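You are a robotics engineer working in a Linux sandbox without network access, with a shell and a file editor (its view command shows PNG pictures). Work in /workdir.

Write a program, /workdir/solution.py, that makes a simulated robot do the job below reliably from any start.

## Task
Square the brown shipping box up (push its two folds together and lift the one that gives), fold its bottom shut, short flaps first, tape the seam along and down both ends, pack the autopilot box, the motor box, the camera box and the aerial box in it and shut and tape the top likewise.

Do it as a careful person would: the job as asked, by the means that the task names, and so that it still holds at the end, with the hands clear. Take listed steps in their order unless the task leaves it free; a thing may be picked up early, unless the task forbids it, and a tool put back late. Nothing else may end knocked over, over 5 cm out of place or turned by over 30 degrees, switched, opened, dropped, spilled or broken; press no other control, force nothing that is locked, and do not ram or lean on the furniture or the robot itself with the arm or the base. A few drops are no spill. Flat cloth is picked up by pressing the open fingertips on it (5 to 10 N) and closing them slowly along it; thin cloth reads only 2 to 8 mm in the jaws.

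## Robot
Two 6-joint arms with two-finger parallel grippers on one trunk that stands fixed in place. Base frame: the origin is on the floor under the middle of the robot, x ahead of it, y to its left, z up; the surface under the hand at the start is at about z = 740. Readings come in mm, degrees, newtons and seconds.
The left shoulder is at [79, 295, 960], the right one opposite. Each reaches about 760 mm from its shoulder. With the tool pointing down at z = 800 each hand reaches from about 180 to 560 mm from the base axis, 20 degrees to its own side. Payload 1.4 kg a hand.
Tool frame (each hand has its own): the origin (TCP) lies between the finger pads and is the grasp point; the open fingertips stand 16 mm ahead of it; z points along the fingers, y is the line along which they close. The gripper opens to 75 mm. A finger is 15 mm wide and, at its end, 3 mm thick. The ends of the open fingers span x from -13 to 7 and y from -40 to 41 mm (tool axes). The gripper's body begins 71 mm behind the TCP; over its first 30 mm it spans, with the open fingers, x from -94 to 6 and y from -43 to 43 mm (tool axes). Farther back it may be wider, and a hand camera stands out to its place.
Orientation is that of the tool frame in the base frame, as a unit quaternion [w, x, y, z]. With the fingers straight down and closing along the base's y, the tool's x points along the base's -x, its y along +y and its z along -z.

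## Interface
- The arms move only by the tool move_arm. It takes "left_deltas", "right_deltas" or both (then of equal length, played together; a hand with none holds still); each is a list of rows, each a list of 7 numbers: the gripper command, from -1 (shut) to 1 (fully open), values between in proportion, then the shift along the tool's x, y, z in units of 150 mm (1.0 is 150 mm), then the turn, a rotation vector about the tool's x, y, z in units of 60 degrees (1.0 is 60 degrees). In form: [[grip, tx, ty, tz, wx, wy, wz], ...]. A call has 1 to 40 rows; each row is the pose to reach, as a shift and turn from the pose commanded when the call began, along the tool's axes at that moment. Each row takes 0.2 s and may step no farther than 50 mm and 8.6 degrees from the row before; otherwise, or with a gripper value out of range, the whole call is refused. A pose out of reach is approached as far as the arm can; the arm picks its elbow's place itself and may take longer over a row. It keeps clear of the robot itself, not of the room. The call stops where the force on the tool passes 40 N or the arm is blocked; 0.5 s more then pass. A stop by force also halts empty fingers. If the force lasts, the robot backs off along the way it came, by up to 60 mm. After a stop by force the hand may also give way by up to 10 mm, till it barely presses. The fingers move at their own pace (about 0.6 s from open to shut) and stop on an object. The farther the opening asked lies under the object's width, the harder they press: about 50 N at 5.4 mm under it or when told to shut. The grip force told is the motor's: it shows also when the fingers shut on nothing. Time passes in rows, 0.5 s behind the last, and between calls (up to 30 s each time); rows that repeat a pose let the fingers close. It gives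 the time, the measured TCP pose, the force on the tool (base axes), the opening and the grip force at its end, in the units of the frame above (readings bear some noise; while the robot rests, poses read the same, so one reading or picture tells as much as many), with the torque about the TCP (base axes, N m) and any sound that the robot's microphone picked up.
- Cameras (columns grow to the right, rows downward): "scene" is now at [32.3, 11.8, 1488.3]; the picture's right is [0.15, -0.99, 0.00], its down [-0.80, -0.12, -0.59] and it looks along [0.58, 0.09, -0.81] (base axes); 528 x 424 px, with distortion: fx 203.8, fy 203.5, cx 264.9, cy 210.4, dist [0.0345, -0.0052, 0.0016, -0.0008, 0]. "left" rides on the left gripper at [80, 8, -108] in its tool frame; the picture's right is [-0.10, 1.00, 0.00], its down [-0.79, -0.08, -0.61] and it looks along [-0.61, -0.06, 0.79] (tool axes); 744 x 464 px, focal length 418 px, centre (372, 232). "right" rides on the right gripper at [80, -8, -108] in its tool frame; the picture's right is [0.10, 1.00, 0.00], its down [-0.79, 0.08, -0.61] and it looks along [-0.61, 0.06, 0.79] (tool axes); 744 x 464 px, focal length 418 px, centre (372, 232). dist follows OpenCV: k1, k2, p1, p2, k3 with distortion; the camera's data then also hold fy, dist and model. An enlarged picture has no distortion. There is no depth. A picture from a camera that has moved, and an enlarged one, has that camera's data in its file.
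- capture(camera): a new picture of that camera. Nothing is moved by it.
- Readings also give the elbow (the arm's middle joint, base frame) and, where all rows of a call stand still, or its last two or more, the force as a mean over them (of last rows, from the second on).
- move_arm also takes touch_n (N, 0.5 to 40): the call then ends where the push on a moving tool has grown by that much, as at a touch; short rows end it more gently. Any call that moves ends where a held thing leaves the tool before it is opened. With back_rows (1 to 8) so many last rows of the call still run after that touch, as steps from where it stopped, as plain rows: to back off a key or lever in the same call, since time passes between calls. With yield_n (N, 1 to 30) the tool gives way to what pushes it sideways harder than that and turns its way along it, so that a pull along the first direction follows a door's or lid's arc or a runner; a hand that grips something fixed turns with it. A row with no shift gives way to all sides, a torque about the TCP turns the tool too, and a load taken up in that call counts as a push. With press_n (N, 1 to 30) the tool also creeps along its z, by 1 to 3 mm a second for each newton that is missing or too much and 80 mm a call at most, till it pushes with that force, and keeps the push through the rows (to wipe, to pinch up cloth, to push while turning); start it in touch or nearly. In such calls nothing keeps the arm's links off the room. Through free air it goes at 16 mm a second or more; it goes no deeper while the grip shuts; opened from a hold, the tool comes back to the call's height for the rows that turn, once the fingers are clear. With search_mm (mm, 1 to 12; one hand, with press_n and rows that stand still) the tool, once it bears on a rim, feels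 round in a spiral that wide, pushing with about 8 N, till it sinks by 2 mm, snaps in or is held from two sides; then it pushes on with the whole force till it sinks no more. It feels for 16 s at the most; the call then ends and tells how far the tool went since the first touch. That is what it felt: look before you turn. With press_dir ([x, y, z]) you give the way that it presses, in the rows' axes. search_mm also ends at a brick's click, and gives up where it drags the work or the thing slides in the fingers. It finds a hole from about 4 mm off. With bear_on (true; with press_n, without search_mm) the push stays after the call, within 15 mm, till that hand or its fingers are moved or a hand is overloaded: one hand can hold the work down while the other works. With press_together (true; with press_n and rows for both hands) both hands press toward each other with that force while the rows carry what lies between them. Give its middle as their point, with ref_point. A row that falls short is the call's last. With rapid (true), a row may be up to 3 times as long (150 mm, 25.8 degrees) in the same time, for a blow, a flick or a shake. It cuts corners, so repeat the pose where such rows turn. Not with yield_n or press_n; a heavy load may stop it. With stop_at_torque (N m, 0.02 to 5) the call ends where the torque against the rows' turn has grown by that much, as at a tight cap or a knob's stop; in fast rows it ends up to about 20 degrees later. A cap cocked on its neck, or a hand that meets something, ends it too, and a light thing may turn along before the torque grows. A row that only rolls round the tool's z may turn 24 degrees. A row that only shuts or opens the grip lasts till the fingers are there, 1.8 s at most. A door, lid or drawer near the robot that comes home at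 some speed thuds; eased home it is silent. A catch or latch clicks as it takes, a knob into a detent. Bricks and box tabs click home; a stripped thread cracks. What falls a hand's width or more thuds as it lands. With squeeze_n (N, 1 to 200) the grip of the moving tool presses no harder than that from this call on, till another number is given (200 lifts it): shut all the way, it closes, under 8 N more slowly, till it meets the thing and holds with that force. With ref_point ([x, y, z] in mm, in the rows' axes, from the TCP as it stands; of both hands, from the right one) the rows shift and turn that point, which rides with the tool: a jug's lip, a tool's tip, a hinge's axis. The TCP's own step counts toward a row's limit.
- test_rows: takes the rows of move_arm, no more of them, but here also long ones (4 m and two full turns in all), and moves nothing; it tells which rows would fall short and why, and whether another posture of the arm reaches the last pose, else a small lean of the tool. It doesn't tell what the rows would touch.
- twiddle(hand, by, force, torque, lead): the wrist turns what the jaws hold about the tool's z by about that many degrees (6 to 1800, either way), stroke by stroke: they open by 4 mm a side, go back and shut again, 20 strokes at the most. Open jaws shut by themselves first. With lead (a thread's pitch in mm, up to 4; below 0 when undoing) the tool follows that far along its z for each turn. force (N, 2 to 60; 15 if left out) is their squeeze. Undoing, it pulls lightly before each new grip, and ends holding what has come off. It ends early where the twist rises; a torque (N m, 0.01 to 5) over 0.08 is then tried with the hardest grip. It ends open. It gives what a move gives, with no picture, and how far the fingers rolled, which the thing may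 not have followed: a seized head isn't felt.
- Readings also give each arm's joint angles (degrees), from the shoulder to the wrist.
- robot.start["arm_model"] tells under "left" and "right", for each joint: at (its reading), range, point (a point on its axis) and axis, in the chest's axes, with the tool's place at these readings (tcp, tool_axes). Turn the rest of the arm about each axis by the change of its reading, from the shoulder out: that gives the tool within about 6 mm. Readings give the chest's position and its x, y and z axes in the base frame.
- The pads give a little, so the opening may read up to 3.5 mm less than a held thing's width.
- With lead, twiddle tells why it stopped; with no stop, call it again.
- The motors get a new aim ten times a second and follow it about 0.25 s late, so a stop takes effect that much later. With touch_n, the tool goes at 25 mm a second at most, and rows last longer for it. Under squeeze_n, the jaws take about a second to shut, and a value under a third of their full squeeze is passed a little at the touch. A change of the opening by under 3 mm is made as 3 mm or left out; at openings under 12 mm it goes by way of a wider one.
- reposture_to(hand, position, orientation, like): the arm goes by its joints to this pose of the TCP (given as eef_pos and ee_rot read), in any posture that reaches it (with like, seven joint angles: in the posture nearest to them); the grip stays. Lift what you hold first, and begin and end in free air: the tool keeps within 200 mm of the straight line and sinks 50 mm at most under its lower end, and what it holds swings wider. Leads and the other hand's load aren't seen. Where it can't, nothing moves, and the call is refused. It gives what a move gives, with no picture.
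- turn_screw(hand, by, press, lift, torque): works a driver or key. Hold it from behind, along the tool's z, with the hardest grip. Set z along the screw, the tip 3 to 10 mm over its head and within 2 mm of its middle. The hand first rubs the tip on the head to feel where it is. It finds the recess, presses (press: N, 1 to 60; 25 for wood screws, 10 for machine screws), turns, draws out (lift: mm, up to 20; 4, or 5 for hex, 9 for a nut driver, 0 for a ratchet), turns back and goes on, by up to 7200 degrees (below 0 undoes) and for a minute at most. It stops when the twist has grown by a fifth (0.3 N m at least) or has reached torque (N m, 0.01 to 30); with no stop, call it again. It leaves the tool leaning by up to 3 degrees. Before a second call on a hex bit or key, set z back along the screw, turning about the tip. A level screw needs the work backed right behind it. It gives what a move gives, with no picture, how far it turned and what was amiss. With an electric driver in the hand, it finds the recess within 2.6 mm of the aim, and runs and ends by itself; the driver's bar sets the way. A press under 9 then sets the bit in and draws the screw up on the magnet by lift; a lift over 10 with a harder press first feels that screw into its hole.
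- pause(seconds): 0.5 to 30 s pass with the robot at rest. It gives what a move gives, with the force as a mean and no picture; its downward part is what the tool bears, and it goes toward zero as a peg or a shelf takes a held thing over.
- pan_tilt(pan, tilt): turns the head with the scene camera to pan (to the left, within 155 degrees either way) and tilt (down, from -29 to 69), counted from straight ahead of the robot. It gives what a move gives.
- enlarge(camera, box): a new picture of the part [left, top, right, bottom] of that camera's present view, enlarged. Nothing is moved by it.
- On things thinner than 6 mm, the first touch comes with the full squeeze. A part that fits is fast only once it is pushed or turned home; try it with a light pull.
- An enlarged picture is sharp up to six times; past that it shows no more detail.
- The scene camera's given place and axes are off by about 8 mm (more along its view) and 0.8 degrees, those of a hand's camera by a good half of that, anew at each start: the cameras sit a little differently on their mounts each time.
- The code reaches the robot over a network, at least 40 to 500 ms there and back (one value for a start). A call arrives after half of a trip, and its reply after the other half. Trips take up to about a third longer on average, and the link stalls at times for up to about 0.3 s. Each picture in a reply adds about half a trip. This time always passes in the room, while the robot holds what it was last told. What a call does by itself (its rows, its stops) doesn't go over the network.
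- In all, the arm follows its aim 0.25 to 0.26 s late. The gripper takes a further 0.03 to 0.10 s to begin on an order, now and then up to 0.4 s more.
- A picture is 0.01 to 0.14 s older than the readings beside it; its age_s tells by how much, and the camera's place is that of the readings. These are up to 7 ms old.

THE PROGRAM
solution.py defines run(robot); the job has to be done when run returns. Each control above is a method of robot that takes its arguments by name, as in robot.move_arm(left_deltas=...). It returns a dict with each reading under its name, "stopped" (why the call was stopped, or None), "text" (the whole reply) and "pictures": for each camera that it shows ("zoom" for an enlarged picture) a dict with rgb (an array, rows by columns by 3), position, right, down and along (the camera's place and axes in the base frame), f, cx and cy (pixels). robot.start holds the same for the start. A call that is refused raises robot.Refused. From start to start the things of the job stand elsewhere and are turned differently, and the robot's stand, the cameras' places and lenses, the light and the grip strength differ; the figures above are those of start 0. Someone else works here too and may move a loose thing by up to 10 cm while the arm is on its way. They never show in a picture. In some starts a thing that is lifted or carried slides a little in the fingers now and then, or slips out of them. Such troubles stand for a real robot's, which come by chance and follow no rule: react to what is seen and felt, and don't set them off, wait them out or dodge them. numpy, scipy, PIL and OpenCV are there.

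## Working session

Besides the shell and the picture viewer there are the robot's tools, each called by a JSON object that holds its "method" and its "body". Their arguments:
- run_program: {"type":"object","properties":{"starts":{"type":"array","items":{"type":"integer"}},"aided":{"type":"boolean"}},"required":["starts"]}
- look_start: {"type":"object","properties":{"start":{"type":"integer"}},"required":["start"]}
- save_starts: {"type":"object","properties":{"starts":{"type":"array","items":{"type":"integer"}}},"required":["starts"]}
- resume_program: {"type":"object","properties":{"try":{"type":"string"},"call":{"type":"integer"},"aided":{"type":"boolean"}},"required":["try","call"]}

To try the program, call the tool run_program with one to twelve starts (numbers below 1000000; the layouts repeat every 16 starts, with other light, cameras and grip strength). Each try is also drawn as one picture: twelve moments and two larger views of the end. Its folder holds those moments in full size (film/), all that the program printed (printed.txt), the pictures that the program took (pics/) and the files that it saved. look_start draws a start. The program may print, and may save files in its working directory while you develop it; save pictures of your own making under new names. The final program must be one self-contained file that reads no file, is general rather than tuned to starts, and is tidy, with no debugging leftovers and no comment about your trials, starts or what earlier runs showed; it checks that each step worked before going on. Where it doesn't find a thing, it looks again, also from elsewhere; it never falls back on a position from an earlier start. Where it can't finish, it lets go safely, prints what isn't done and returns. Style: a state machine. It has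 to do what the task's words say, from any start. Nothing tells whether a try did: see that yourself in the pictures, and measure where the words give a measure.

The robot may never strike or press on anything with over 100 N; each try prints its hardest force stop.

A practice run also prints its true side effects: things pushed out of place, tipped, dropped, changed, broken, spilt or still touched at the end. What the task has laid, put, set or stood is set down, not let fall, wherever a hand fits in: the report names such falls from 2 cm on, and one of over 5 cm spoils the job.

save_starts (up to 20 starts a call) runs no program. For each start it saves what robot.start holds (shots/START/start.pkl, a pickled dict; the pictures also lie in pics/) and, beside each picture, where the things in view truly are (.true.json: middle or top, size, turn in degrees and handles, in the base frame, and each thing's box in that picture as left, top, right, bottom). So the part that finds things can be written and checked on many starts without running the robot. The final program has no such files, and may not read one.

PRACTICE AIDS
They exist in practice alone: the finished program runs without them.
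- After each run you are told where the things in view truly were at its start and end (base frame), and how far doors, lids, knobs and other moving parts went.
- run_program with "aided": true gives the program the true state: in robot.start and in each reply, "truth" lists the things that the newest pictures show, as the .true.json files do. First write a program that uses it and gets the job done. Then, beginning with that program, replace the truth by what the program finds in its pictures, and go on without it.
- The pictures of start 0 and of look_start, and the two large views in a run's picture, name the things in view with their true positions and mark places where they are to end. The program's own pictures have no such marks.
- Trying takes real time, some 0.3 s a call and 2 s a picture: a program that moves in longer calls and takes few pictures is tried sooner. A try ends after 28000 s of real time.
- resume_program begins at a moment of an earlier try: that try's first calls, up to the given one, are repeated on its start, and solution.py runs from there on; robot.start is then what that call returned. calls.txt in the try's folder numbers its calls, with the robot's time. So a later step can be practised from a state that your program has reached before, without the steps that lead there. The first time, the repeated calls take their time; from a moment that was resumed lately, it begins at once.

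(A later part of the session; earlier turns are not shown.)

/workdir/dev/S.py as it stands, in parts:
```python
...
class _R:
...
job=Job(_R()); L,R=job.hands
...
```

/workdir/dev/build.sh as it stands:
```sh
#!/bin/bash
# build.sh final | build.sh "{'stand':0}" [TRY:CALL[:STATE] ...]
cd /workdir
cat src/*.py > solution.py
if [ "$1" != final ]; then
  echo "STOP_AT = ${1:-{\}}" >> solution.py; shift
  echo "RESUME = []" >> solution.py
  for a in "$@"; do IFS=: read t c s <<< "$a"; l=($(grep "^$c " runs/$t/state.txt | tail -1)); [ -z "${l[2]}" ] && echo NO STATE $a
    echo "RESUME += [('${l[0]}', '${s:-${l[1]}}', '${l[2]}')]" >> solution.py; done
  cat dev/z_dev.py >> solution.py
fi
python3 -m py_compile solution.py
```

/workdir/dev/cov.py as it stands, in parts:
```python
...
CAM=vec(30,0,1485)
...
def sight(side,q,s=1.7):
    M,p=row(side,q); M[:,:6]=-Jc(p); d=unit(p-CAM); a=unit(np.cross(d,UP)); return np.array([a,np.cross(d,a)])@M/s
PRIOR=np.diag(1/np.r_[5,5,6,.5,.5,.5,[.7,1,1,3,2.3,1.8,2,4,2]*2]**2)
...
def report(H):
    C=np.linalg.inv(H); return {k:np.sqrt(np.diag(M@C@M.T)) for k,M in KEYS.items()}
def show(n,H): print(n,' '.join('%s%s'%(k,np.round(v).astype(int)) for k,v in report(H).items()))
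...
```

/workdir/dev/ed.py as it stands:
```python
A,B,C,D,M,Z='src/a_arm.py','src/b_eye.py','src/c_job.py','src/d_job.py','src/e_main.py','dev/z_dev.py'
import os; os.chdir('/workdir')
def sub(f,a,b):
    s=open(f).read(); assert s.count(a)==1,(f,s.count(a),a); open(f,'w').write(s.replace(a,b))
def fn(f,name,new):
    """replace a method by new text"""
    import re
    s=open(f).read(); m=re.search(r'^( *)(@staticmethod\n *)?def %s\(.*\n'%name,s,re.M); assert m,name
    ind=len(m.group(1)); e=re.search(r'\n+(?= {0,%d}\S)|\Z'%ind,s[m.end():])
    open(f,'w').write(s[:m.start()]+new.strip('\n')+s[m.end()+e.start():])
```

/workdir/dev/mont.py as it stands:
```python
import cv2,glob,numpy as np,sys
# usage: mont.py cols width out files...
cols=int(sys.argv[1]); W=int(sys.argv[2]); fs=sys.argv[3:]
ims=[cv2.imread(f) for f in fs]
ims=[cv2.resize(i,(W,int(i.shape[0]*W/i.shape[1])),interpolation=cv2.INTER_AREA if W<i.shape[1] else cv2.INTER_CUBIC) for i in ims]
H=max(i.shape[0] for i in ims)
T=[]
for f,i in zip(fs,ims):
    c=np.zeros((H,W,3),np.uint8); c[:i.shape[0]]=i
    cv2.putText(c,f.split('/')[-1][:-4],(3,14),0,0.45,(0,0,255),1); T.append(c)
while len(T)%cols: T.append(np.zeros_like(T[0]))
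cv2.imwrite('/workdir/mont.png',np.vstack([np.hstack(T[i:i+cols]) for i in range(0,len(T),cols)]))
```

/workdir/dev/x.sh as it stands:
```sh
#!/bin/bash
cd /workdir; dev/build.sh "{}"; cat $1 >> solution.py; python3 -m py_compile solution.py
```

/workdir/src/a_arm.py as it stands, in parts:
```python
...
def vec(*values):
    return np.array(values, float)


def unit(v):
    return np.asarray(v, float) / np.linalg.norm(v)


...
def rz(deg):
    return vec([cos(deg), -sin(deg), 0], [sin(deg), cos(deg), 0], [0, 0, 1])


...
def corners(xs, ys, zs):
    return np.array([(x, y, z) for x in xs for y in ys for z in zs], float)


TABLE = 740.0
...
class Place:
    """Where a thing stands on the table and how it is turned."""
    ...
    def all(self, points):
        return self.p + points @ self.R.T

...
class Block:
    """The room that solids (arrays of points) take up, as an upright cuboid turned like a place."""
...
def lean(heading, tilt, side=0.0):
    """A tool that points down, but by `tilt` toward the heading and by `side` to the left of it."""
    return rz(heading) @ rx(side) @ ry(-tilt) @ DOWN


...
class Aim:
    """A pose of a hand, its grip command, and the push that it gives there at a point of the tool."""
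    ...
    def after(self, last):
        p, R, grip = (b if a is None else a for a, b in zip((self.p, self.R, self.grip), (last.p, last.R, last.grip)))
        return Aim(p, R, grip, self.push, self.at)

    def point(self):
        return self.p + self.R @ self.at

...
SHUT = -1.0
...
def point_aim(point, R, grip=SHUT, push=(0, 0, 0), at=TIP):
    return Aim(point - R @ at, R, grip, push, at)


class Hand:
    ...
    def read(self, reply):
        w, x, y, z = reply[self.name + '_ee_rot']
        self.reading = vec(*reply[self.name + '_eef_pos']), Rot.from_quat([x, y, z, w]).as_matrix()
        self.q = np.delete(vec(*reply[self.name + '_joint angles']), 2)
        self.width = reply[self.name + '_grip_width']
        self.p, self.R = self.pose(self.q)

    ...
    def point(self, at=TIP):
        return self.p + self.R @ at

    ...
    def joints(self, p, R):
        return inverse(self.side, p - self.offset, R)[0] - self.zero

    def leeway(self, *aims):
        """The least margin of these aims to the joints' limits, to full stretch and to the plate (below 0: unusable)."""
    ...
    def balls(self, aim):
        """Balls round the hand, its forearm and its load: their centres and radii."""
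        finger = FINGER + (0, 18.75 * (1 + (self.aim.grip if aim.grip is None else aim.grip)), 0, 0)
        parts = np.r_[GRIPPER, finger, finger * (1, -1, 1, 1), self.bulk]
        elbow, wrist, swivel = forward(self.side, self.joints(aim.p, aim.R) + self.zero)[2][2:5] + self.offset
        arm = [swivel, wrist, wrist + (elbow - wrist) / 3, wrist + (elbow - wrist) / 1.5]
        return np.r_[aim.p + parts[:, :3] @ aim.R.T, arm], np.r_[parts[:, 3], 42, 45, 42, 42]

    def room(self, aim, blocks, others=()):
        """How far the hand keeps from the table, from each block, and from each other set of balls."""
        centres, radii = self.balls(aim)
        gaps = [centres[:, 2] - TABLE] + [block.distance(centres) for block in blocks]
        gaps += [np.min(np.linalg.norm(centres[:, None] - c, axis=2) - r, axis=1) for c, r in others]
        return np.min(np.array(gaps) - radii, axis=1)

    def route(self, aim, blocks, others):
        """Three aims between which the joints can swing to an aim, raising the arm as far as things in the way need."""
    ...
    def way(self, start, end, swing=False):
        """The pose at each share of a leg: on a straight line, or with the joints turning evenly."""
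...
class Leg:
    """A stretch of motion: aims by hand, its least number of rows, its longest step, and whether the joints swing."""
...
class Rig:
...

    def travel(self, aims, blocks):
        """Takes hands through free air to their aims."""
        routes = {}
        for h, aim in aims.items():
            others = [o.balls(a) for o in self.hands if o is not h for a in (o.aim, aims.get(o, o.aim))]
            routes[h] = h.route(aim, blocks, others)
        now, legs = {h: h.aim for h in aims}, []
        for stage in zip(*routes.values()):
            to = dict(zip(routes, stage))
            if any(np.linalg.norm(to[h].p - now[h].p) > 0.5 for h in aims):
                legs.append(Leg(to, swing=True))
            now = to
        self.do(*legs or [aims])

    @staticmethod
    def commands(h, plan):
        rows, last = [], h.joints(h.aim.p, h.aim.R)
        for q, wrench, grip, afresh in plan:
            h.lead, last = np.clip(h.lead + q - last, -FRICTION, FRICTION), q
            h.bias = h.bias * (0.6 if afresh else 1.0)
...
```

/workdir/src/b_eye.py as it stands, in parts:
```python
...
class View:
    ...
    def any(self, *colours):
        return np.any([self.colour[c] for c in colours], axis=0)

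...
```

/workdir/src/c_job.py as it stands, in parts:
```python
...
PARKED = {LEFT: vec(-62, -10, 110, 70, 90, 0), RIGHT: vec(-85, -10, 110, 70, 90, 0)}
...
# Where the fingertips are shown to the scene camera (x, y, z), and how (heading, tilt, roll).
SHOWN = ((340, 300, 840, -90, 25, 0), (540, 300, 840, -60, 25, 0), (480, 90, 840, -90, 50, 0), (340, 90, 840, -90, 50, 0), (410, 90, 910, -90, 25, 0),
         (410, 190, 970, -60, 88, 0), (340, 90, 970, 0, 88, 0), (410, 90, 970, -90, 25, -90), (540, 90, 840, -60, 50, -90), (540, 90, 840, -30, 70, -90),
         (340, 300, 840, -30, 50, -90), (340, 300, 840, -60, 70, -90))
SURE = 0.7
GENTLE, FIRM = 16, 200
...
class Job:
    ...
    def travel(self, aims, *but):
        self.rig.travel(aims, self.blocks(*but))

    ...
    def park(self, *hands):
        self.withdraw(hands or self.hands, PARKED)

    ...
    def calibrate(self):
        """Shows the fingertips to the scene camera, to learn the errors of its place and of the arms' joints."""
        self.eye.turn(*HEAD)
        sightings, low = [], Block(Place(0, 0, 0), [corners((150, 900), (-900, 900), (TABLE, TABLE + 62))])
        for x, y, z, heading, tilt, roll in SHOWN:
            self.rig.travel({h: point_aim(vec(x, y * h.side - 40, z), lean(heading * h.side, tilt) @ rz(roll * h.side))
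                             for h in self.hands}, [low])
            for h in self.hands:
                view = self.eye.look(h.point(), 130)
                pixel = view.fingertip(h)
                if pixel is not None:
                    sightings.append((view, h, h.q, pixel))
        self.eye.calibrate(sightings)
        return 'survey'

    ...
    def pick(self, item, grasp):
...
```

```bash
cd /workdir; cat runs/069_start1/log.txt; tail -8 runs/069_start1/calls.txt; ls runs/069_start1/pics | head -50; cat dev/cov.py; cat dev/S.py dev/P.py
```

```text
== calibrate #0 t0
 .calibrate:948 #3 t5 L[340 260 841] e[0 0 1] r0 F[2 1 0] w0 R[340 -340 839] e[0 0 -1] r0 F[1 0 1] w0 
 tip #4 left None None
 tip #5 right [254.9 230.4] [-9.1 8.6]
 .calibrate:948 #6 t7 L[540 259 840] e[0 -1 0] r0 F[-7 0 0] w0 R[540 -339 841] e[0 1 1] r0 F[-5 0 0] w0 
 tip #7 left [275.2 219.9] [10 3.1]
 tip #8 right [215.7 188 ] [-31.6 -15.7]
 .calibrate:948 #9 t9 L[478 51 838] e[-2 1 -2] r1 F[5 -1 0] w0 R[477 -129 838] e[-3 1 -2] r0 F[2 -1 -1] w0 
 tip #10 left [325.9 240.3] [38 14.9]
 tip #11 right [263.2 221.6] [-1.7 5.4]
 .calibrate:948 #12 t10 L[339 50 839] e[-1 0 -1] r0 F[4 -1 -2] w0 R[340 -127 839] e[0 3 -1] r0 F[3 -2 0] w0 
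 tip #13 left [252.1 221.8] [-7.4 4.1]
 tip #14 right [260.2 224.3] [-3.6 4.9]
 .calibrate:948 #15 t12 L[408 51 909] e[-2 1 -1] r0 F[-4 3 -1] w0 R[410 -129 909] e[0 1 -1] r0 F[-1 1 0] w0 
 tip #16 left None None
 tip #17 right None None
 .calibrate:948 #18 t16 L[409 150 970] e[-1 0 0] r0 F[3 0 0] w0 R[410 -230 972] e[0 0 2] r0 F[1 0 1] w0 
 tip #19 left [275.2 212.1] [9.9 -1.4]
 tip #20 right [273.7 235.1] [3 13]
 .calibrate:948 #21 t19 L[340 46 969] e[0 -4 -1] r0 F[-1 0 2] w0 R[340 -129 972] e[0 1 2] r1 F[1 -1 3] w0 
 tip #22 left [255.3 205.5] [-4.1 -5.8]
 tip #23 right [270.5 221.8] [3.3 4.4]
 TEXT #24 left hand out of reach, approached as far as the arm can: row 4 (row 4: the arm would meet the other arm; short by 5.0 mm and 1.0 degrees)
 TEXT #25 left hand out of reach, approached as far as the arm can: row 1 (row 1: the arm would meet the other arm; short by 19.0 mm and 4.0 degrees)
 .calibrate:948 #25 t21 L[396 0 948] e[0 0 0] r0 F[0 2 0] w0 R[409 -78 942] e[0 0 0] r0 F[-3 -4 0] w0 STOP it would meet the robot
!! Trouble a move was stopped: it would meet the robot [('calibrate', 948), ('travel', 399), ('do', 382)]
18 16.3 s move_arm
19 16.3 s enlarge
20 16.4 s enlarge
21 18.9 s move_arm
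22 19.0 s enlarge
23 19.1 s enlarge
24 20.6 s move_arm
25 21.4 s move_arm
000_left.json
000_left.png
000_right.json
000_right.png
000_scene.json
000_scene.png
002_scene.json
002_scene.png
004_zoom.json
004_zoom.png
005_zoom.json
005_zoom.png
008_zoom.json
008_zoom.png
009_zoom.json
009_zoom.png
011_zoom.json
011_zoom.png
012_zoom.json
012_zoom.png
014_zoom.json
014_zoom.png
015_zoom.json
015_zoom.png
018_zoom.json
018_zoom.png
019_zoom.json
019_zoom.png
021_zoom.json
021_zoom.png
022_zoom.json
022_zoom.png
025_zoom.json
025_zoom.png
026_zoom.json
026_zoom.png
exec(open('/workdir/dev/P.py').read())
CAM=vec(30,0,1485)
def J(side,q,at):
    def f(x):
        ref=inverse(side,vec(400,300*side,800),DOWN)[0]
        p,R=forward(side,q+x[:6])[:2]; return p+R@at-forward(side,ref+x[:6])[0]+x[6:]
    return np.column_stack([(f(e*1e-3)-f(e*0))/1e-3 for e in np.eye(9)])
def Jc(p):  # apparent shift of a point through the camera's error
    d=p-CAM; return np.c_[np.eye(3),np.radians(np.column_stack([np.cross(e,d) for e in np.eye(3)]))]
def row(side,q,at=TIP):
    M=np.zeros((3,24)); p,R=forward(side,q)[:2]; p=p+R@at; k=6 if side>0 else 15
    M[:,k:k+9]=J(side,q,at); return M,p
def sight(side,q,s=1.7):
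    M,p=row(side,q); M[:,:6]=-Jc(p); d=unit(p-CAM); a=unit(np.cross(d,UP)); return np.array([a,np.cross(d,a)])@M/s
PRIOR=np.diag(1/np.r_[5,5,6,.5,.5,.5,[.7,1,1,3,2.3,1.8,2,4,2]*2]**2)
def key(side,aim,z):
    M,p=row(side,inverse(side,aim.p,aim.R)[0],aim.at); t=vec(p[0],p[1],z); d=t-CAM
    M[:,:6]=-(np.eye(3)-np.outer(d,UP)/d[2])@Jc(t); return M
job.box.place=pl=Place(450,-50,-33); job.box.form=(177,90,0,0); job.roller=(ROLLER - HANDLE) @ HUNG
KEYS={'far':key(-1,job.roller_aim(*FAR_WALL.spot(20))[R],860),'seam':key(-1,job.roller_aim(*SEAM.spot(110))[R],860),'near':key(-1,job.roller_aim(*NEAR_WALL.spot(20))[R],860),
 'long':key(1,job.on_flap(pl,-1,30,(-104,51),72,SHUT),860),'hold':key(1,point_aim(pl.at(-56,0,180),lean(-33,40)),860),
 'pack':key(1,point_aim(vec(420,0,770),lean(-90,10,20)),800),'pick':key(1,point_aim(vec(350,265,765),lean(-90,10)),760),
 'standL':key(1,point_aim(vec(380,70,800),lean(0,63)),800),'standR':key(-1,point_aim(vec(380,-150,800),lean(0,63)),800),
 'shortL':key(1,point_aim(vec(420,60,930),lean(-90,35,10)),860),'shortR':key(-1,point_aim(vec(420,-110,930),lean(90,35,-10)),860),
 'gun':key(-1,point_aim(vec(460,-480,755),lean(55,12)@rz(180)),770)}
def report(H):
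    C=np.linalg.inv(H); return {k:np.sqrt(np.diag(M@C@M.T)) for k,M in KEYS.items()}
def show(n,H): print(n,' '.join('%s%s'%(k,np.round(v).astype(int)) for k,v in report(H).items()))
def visible(side,q):
    h=L if side>0 else R; a=h.posed(q,SHUT); p=a.point(); d=unit(CAM-p); c,r=h.balls(a); keep=np.r_[0:4,len(c)-4:len(c)]; c,r=c[keep],r[keep]
    off=np.linalg.norm(np.cross(c-p,d),axis=1)-r
    return off.min()>22 and abs(a.R[:,2]@d)<0.75
if __name__=='__main__':
    show('none',PRIOR); H=PRIOR.copy()
    for x, y, z, heading, tilt in ((370, 120, 965, 70, 65), (530, 100, 850, 72, 58), (350, 100, 850, 80, 55),(420, 270, 850, 65, 58)):
        for s in (1,-1): a=point_aim(vec(x,y*s-40,z),lean(-heading*s,tilt)); S=sight(s,inverse(s,a.p,a.R)[0]); H+=S.T@S
    show('old',H)
    cand=[]
    for x,y,z,hd,tilt,roll in product((330,430,530),(90,250,400),(830,960),(-90,-60,-30,0,30,60),(0,30,60,85),(-90,0,90)):
        A={s:point_aim(vec(x,y*s-40,z),lean(hd*s,tilt)@rz(roll*s)) for s in (1,-1)}
        if all(h.leeway(A[h.side])>6 and visible(h.side,h.joints(A[h.side].p,A[h.side].R)) and h.room(A[h.side],[])[0]>60 for h in (L,R)) and L.room(A[1],[],[R.balls(A[-1])])[1]>70:
            S=np.concatenate([sight(s,inverse(s,A[s].p,A[s].R)[0]) for s in (1,-1)]); cand.append(((x,y,z,hd,tilt,roll),S.T@S))
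    print(len(cand)); H=PRIOR.copy(); cost=lambda H:sum(np.sum(v**2) for v in report(H).values())
    for i in range(9):
        c=min(cand,key=lambda c:cost(H+c[1])); H=H+c[1]; cand=[k for k in cand if k[0]!=c[0]]; print(c[0],end=' '); show('',H) if i in (3,5,8) else print()
import glob,pickle,json
exec(''.join(open(f).read() for f in sorted(glob.glob('/workdir/src/*.py'))))
np.set_printoptions(precision=0,suppress=True,linewidth=200)
class _R:
    start=pickle.load(open('/workdir/shots/3/start.pkl','rb'))
job=Job(_R()); L,R=job.hands
def lw(h,a): return '%s%s%.0f'%(h.name[0],h.joints(a.p,a.R),h.leeway(a))
exec(open('/workdir/dev/S.py').read())
from PIL import Image
np.set_printoptions(precision=1)
def pic(f):
    d=json.load(open(f[:-4]+'.json')); d['rgb']=np.array(Image.open(f).convert('RGB')); return d
def draw(v,d,solids,out='/workdir/mont.png'):
    im=d['rgb'].copy()
    for s in solids: cv2.polylines(im,[cv2.convexHull(np.int32(v.pixels(s)))],True,(255,0,255),1)
    Image.fromarray(im).save(out)
```

```bash
cd /workdir; python3 dev/mont.py 5 380 runs/069_start1/pics/0*_zoom.png; grep -h "tip #" runs/069_start{2,14,6,11}/log.txt | awk '{printf "%s %s %s %s | ", $2,$3,$6,$7; if (NR%14==0) print ""}'
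```

```text
#4 left [-5.5 2 | #5 right [-6.8 6.4] | #7 left ] [-8.9 | #8 right   | #10 left [-12.1 4.5] | #11 right [-4.6 5.3] | #13 left [-13.5 4.9] | #14 right [-5.8 7.2] | #16 left   | #17 right ] [-8.8 | #19 left [-11.9 8.6] | #20 right [-3.8 8.9] | #22 left [-10.1 -0.6] | #23 right [-5.5 4.7] | 
#4 left   | #5 right [-5 -16.6] | #7 left [-0.8 -19.1] | #8 right ] [-4.8 | #10 left [1.1 -17.6] | #11 right [0.8 -14.2] | #13 left   | #14 right [3.4 -15.4] | #16 left   | #17 right   | #19 left [-1.5 -7.6] | #20 right [-11.9 -22 | #22 left [0.4 -13.4] | #23 right [4.3 -18.5] | 
#4 left [-2.3 -2.1] | #5 right [-9.5 -7.1] | #7 left [-8 -1.8] | #8 right [-8.2 -7 | #10 left   | #11 right [-2.9 -4 | #13 left [-6.6 -1.9] | #14 right [-1.6 -5.9] | #16 left [-3.8 -1.6] | #17 right   | #19 left ] [-11.9 | #20 right [-9.9 -7.3] | #22 left [-2.5 -3.3] | #23 right [-1.8 -9.3] | 
#4 left [7.7 -29.8] | #5 right [-18.2 -0.8] | #7 left [-10.1 2.4] | #8 right [-14.6 2 | #10 left [-9.3 5.5] | #11 right [-8.7 1 | #13 left [-10.4 2.9] | #14 right [-7.6 0.1] | #16 left   | #17 right   | #19 left [-7.1 1.8] | #20 right [-13.3 2.1] | #22 left [-11.6 1.4] | #23 right [-7.2 -3.5] | 
```

View /workdir/mont.png

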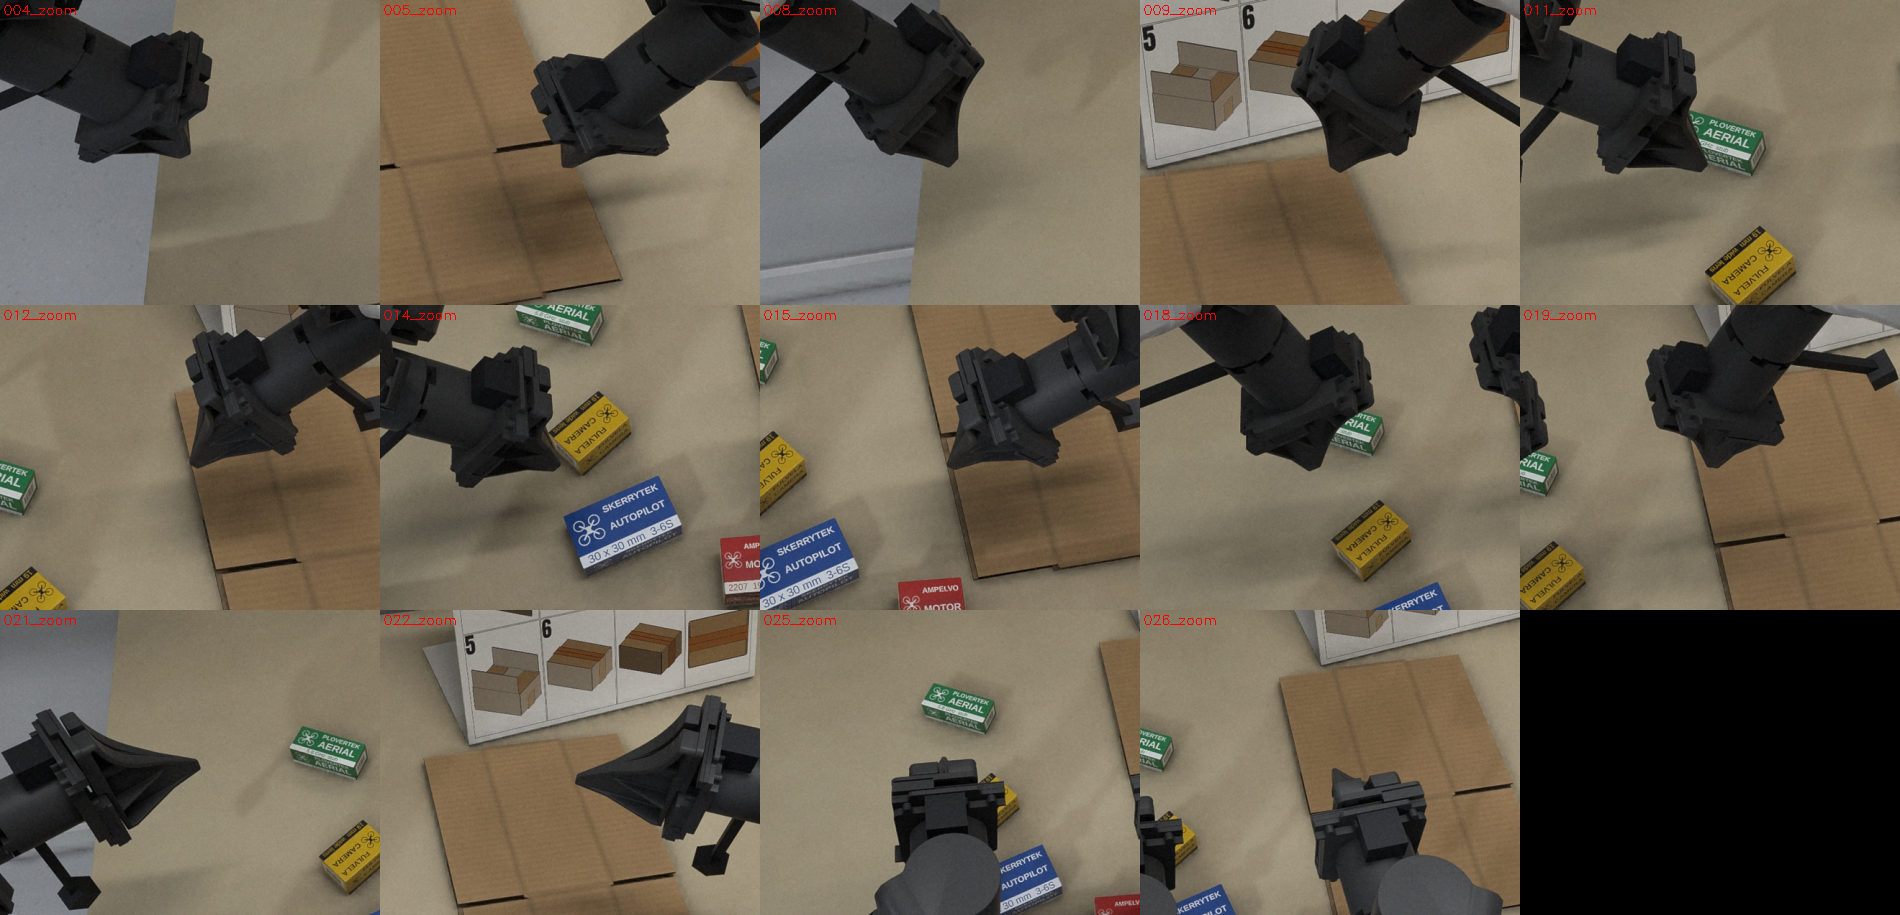

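```bash
cd /workdir; cat > dev/cov2.py <<'E'
exec(open('/workdir/dev/cov.py').read().split("if __name__")[0])
def vis(h,a):
    p=a.point(); d=unit(p-CAM); z=a.R[:,2]; ah=unit(z-d*(z@d))
    body=a.p+corners((-94,8),(-50,50),(-71,-101))@a.R.T
    c,r=h.balls(a); keep=np.r_[2:4,len(c)-4:len(c)]; c,r=c[keep],r[keep]
    return -np.max((body-p)@ah), (np.linalg.norm(np.cross(c-p,d),axis=1)-r).min()
def aims(x,y,z,hd,tilt,roll): return {h:point_aim(vec(x,y*h.side-40,z),lean(hd*h.side,tilt)@rz(roll*h.side)) for h in (L,R)}
if __name__=='__main__':
    for s in SHOWN: print(s,[np.round(vis(h,a)) for h,a in aims(*s).items()])
    A,B=aims(*SHOWN[6]),aims(*SHOWN[7])
    for s in np.linspace(0,1,11):
        m={h:Aim(*h.way(A[h],B[h],True)(s),SHUT) for h in A}; print(round(s,1),m[L].point(),m[R].point(),L.room(m[L],[],[R.balls(m[R])])[1].round())
    cand=[]
    for s in product((330,430,530),(110,200,300,400),(830,900,970),(-90,-60,-30,0,30,60,90),(40,60,75,90,105),(-90,0,90)):
        A=aims(*s)
        if all(h.leeway(A[h])>9 and vis(h,A[h])[0]>36 and vis(h,A[h])[1]>40 and h.room(A[h],[])[0]>64 for h in (L,R)) and L.room(A[L],[],[R.balls(A[R])])[1]>100:
            S=np.concatenate([sight(h.side,h.joints(A[h].p,A[h].R)) for h in A]); cand.append((s,S.T@S))
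    print(len(cand)); H=PRIOR.copy(); cost=lambda H:sum(np.sum(v**2) for v in report(H).values()); pick=[]
    for i in range(10):
        c=min(cand,key=lambda c:cost(H+c[1])); H=H+c[1]; cand=[k for k in cand if k[0]!=c[0]]; A=aims(*c[0]); print(c[0],L.joints(A[L].p,A[L].R).round(),end=' '); show('',H) if i in (3,6,9) else print()
E
python3 dev/cov2.py
```

```text
(340, 300, 840, -90, 25, 0) [array([ 2., 79.]), array([13., 90.])]
(540, 300, 840, -60, 25, 0) [array([ 5., 79.]), array([11., 86.])]
(480, 90, 840, -90, 50, 0) [array([ 27., 102.]), array([ 38., 106.])]
(340, 90, 840, -90, 50, 0) [array([18., 95.]), array([ 32., 105.])]
(410, 90, 910, -90, 25, 0) [array([-10.,  70.]), array([-2., 78.])]
(410, 190, 970, -60, 88, 0) [array([ 74., 110.]), array([ 86., 106.])]
(340, 90, 970, 0, 88, 0) [array([20., 87.]), array([18., 90.])]
(410, 90, 970, -90, 25, -90) [array([38., 34.]), array([43., 50.])]
(540, 90, 840, -60, 50, -90) [array([36., 37.]), array([44., 47.])]
(540, 90, 840, -30, 70, -90) [array([24., 55.]), array([32., 56.])]
(340, 300, 840, -30, 50, -90) [array([35., 50.]), array([43., 54.])]
(340, 300, 840, -60, 70, -90) [array([ 76., 102.]), array([ 81., 107.])]
0.0 [340.  50. 970.] [ 340. -130.  970.] 84.0
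0.1 [368.1  21.  962.2] [ 367.5 -104.3  962.8] 36.0
0.2 [394.2   0.4 951. ] [393.  -86.9 952.2] 3.0
0.3 [416.6 -11.5 938.3] [414.5 -77.6 940. ] -14.0
0.4 [433.6 -15.3 926.1] [430.5 -75.6 928.3] -17.0
0.5 [444.  -11.9 916.7] [440.  -79.7 919.4] -7.0
0.6 [447.4  -3.2 912.1] [442.7 -87.9 915.2] 16.0
0.7 [444.3   9.1 914.2] [439.5 -98.5 917.3] 48.0
0.8 [435.7  23.  924.1] [ 431.6 -109.8  926.8] 88.0
0.9 [423.5  37.  942.8] [ 421.  -120.5  944.4] 130.0
1.0 [410.  50. 970.] [ 410. -130.  970.] 165.0
182
(330, 200, 830, -60, 75, -90) [ -9.  36. 160. -70.  26.  56.] 
(430, 110, 900, -60, 75, 0) [ 17.  13. 144. -47.  49. -14.] 
(430, 110, 830, -90, 40, -90) [15. 40. 92. 36. 52. 20.] 
(330, 400, 900, -30, 75, 0) [-48. -14. 159.  -3.  19. -51.]  far[5 4 4] seam[5 4 4] near[5 4 5] long[3 2 4] hold[3 2 3] pack[2 3 3] pick[3 3 2] standL[2 3 4] standR[2 3 5] shortL[3 2 2] shortR[3 2 2] gun[4 4 2]
(330, 200, 830, -90, 75, -90) [ -7.  43. 116.  44.  16. -24.] 
(530, 300, 830, -60, 40, -90) [-11.  45.  83.  36.  53.  25.] 
(530, 200, 970, -60, 90, -90) [ -5.  39. 116. -65.  25.  90.]  far[4 3 3] seam[4 3 3] near[4 3 4] long[2 2 3] hold[2 2 2] pack[2 2 2] pick[3 2 2] standL[2 2 3] standR[2 3 3] shortL[2 2 2] shortR[2 1 2] gun[2 2 2]
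(530, 110, 900, -90, 60, 0) [ 11.  45.  69.  47.  32. -68.] 
(330, 110, 970, -90, 40, -90) [ 20.  10. 103.  51.  53.  25.] 
(330, 400, 970, -30, 75, -90) [-53.  -6. 143.  19.  16.  25.]  far[4 2 3] seam[4 3 3] near[3 2 3] long[2 1 3] hold[2 1 2] pack[2 2 2] pick[2 2 2] standL[1 2 3] standR[2 2 3] shortL[2 1 2] shortR[2 1 2] gun[2 2 2]
```

```bash
cd /workdir; cat > dev/cov3.py <<'E'
exec(open('/workdir/dev/cov2.py').read().split("if __name__=='__main__':\n    for s in SHOWN")[0])
from itertools import permutations
leaf=Block(Place(0,0,0),[corners((575,900),(-900,900),(TABLE,TABLE+230))]); low=Block(Place(0, 0, 0), [corners((150, 900), (-900, 900), (TABLE, TABLE + 62))])
cand=[]
for s in product((330,420,510),(110,200,300,400),(830,900,970),(-90,-60,-30,0,30,60,90),(40,60,75,90,105),(-90,0,90)):
    A=aims(*s)
    if all(h.leeway(A[h])>9 and vis(h,A[h])[0]>44 and vis(h,A[h])[1]>48 and h.room(A[h],[leaf,low])[1:].min()>10 and h.joints(A[h].p,A[h].R)[4]>22 for h in (L,R)) and L.room(A[L],[],[R.balls(A[R])])[1]>100:
        S=np.concatenate([sight(h.side,h.joints(A[h].p,A[h].R)) for h in A]); cand.append((s,S.T@S))
print(len(cand)); H=PRIOR.copy(); cost=lambda H:sum(np.sum(v**2) for v in report(H).values()); pick=[]
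for i in range(8):
    c=min(cand,key=lambda c:cost(H+c[1])); H=H+c[1]; cand=[k for k in cand if k[0]!=c[0]]; pick.append(c[0])
show('',H)
Q={s:L.joints(aims(*s)[L].p,aims(*s)[L].R) for s in pick}
d=lambda a,b:np.abs(a-b).max()
best=min(permutations(pick),key=lambda o:d(L.q,Q[o[0]])+sum(d(Q[a],Q[b]) for a,b in zip(o,o[1:]))+d(Q[o[-1]],PARKED[1]))
for s in best: print(s,Q[s].round(),[np.round(vis(h,a)) for h,a in aims(*s).items()])
print(best)
E
python3 dev/cov3.py
```

```text
109
 far[4 3 3] seam[4 3 3] near[4 3 4] long[2 2 3] hold[2 2 3] pack[2 2 2] pick[3 2 2] standL[2 2 3] standR[2 3 4] shortL[2 1 2] shortR[2 1 2] gun[3 3 2]
(420, 110, 970, -90, 40, -90) [16. 30. 76. 62. 52. 20.] [array([51., 64.]), array([58., 77.])]
(420, 200, 830, -90, 40, -90) [ 3. 38. 96. 44. 50.  4.] [array([52., 76.]), array([58., 86.])]
(330, 400, 900, -30, 60, -90) [-49.  -0. 144.  17.  32.  22.] [array([56., 70.]), array([63., 75.])]
(510, 110, 830, -60, 60, -90) [ 10.  41. 111. -20.  48.  59.] [array([45., 60.]), array([53., 68.])]
(330, 110, 900, -60, 75, -90) [ 14.  15. 163. -66.  46.  75.] [array([64., 95.]), array([ 72., 100.])]
(420, 300, 970, -30, 90, 0) [-14.  -6. 165. -70.  46.  -0.] [array([ 52., 109.]), array([ 61., 110.])]
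(330, 110, 970, -90, 60, 0) [ 19.  -3. 121.  33.  35. -55.] [array([ 47., 108.]), array([ 63., 110.])]
(510, 110, 900, -90, 60, 0) [ 12.  40.  78.  42.  32. -67.] [array([ 51., 108.]), array([ 63., 110.])]
((420, 110, 970, -90, 40, -90), (420, 200, 830, -90, 40, -90), (330, 400, 900, -30, 60, -90), (510, 110, 830, -60, 60, -90), (330, 110, 900, -60, 75, -90), (420, 300, 970, -30, 90, 0), (330, 110, 970, -90, 60, 0), (510, 110, 900, -90, 60, 0))
```

```bash
cd /workdir; python3 - <<'E'
exec(open('/workdir/dev/ed.py').read())
s=open(C).read()
a=s.index("SHOWN = ("); b=s.index("SURE = 0.7")
s=s[:a]+'''SHOWN = ((420, 110, 970, -90, 40, -90), (420, 200, 830, -90, 40, -90), (330, 400, 900, -30, 60, -90),
         (510, 110, 830, -60, 60, -90), (330, 110, 900, -60, 75, -90), (420, 300, 970, -30, 90, 0),
         (330, 110, 970, -90, 60, 0), (510, 110, 900, -90, 60, 0))
'''+s[b:]
open(C,'w').write(s)
fn(A,'travel','''    def travel(self, aims, blocks):
        """Takes hands through free air to their aims: together, or in turn where they would meet."""
        routes = {}
        for h, aim in aims.items():
            others = [o.balls(a) for o in self.hands if o is not h for a in (o.aim, aims.get(o, o.aim))]
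            routes[h] = [h.aim] + h.route(aim, blocks, others)
        for group in [[h] for h in aims] if len(aims) > 1 and self.meet(routes) else [list(aims)]:
            legs = [Leg({h: routes[h][k + 1] for h in group}, swing=True) for k in range(3)
                    if any(np.linalg.norm(routes[h][k + 1].p - routes[h][k].p) > 0.5 for h in group)]
            self.do(*legs or [{h: aims[h] for h in group}])

    def meet(self, routes):
        """Whether the hands would come too near each other on these routes."""
        gaps = []
        for k, share in product(range(3), np.linspace(0, 1, 9)):
            left, right = (Aim(*h.way(*routes[h][k:k + 2], True)(share), 1.0) for h in self.hands)
            gaps.append(self.hands[0].room(left, [], [self.hands[1].balls(right)])[1])
        return min(gaps) < min(25, gaps[0] - 3, gaps[-1] - 3)
''')
sub(C,'''        sightings, low = [], Block(Place(0, 0, 0), [corners((150, 900), (-900, 900), (TABLE, TABLE + 62))])
''','''        sightings = []
        unknown = [Block(Place(0, 0, 0), [corners((x, 900), (-900, 900), (TABLE, TABLE + z))]) for x, z in ((150, 62), (575, 230))]
''')
sub(C,"for h in self.hands}, [low])","for h in self.hands}, unknown)")
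E
cat > dev/t1.py <<'E'
exec(open('/workdir/dev/S.py').read())
class F:
    start=_R.start
job.eye.turn=lambda *a:None
class V:
    def fingertip(s,h): return None
job.eye.look=lambda *a:V(); job.eye.calibrate=lambda s:None
def do(*legs):
    print(len(legs),[h.name for h in legs[0].aims])
    for l in legs:
        for h,a in l.aims.items(): h.aim=a.after(h.aim)
job.rig.do=do; job.calibrate(); job.rig.resync=lambda h:None; job.park()
E
python3 dev/t1.py; dev/x.sh dev/x2.py
```

```text
1 ['left', 'right']
1 ['left', 'right']
1 ['left', 'right']
1 ['left', 'right']
1 ['left', 'right']
1 ['left', 'right']
1 ['left', 'right']
1 ['left', 'right']
1 ['left', 'right']
```

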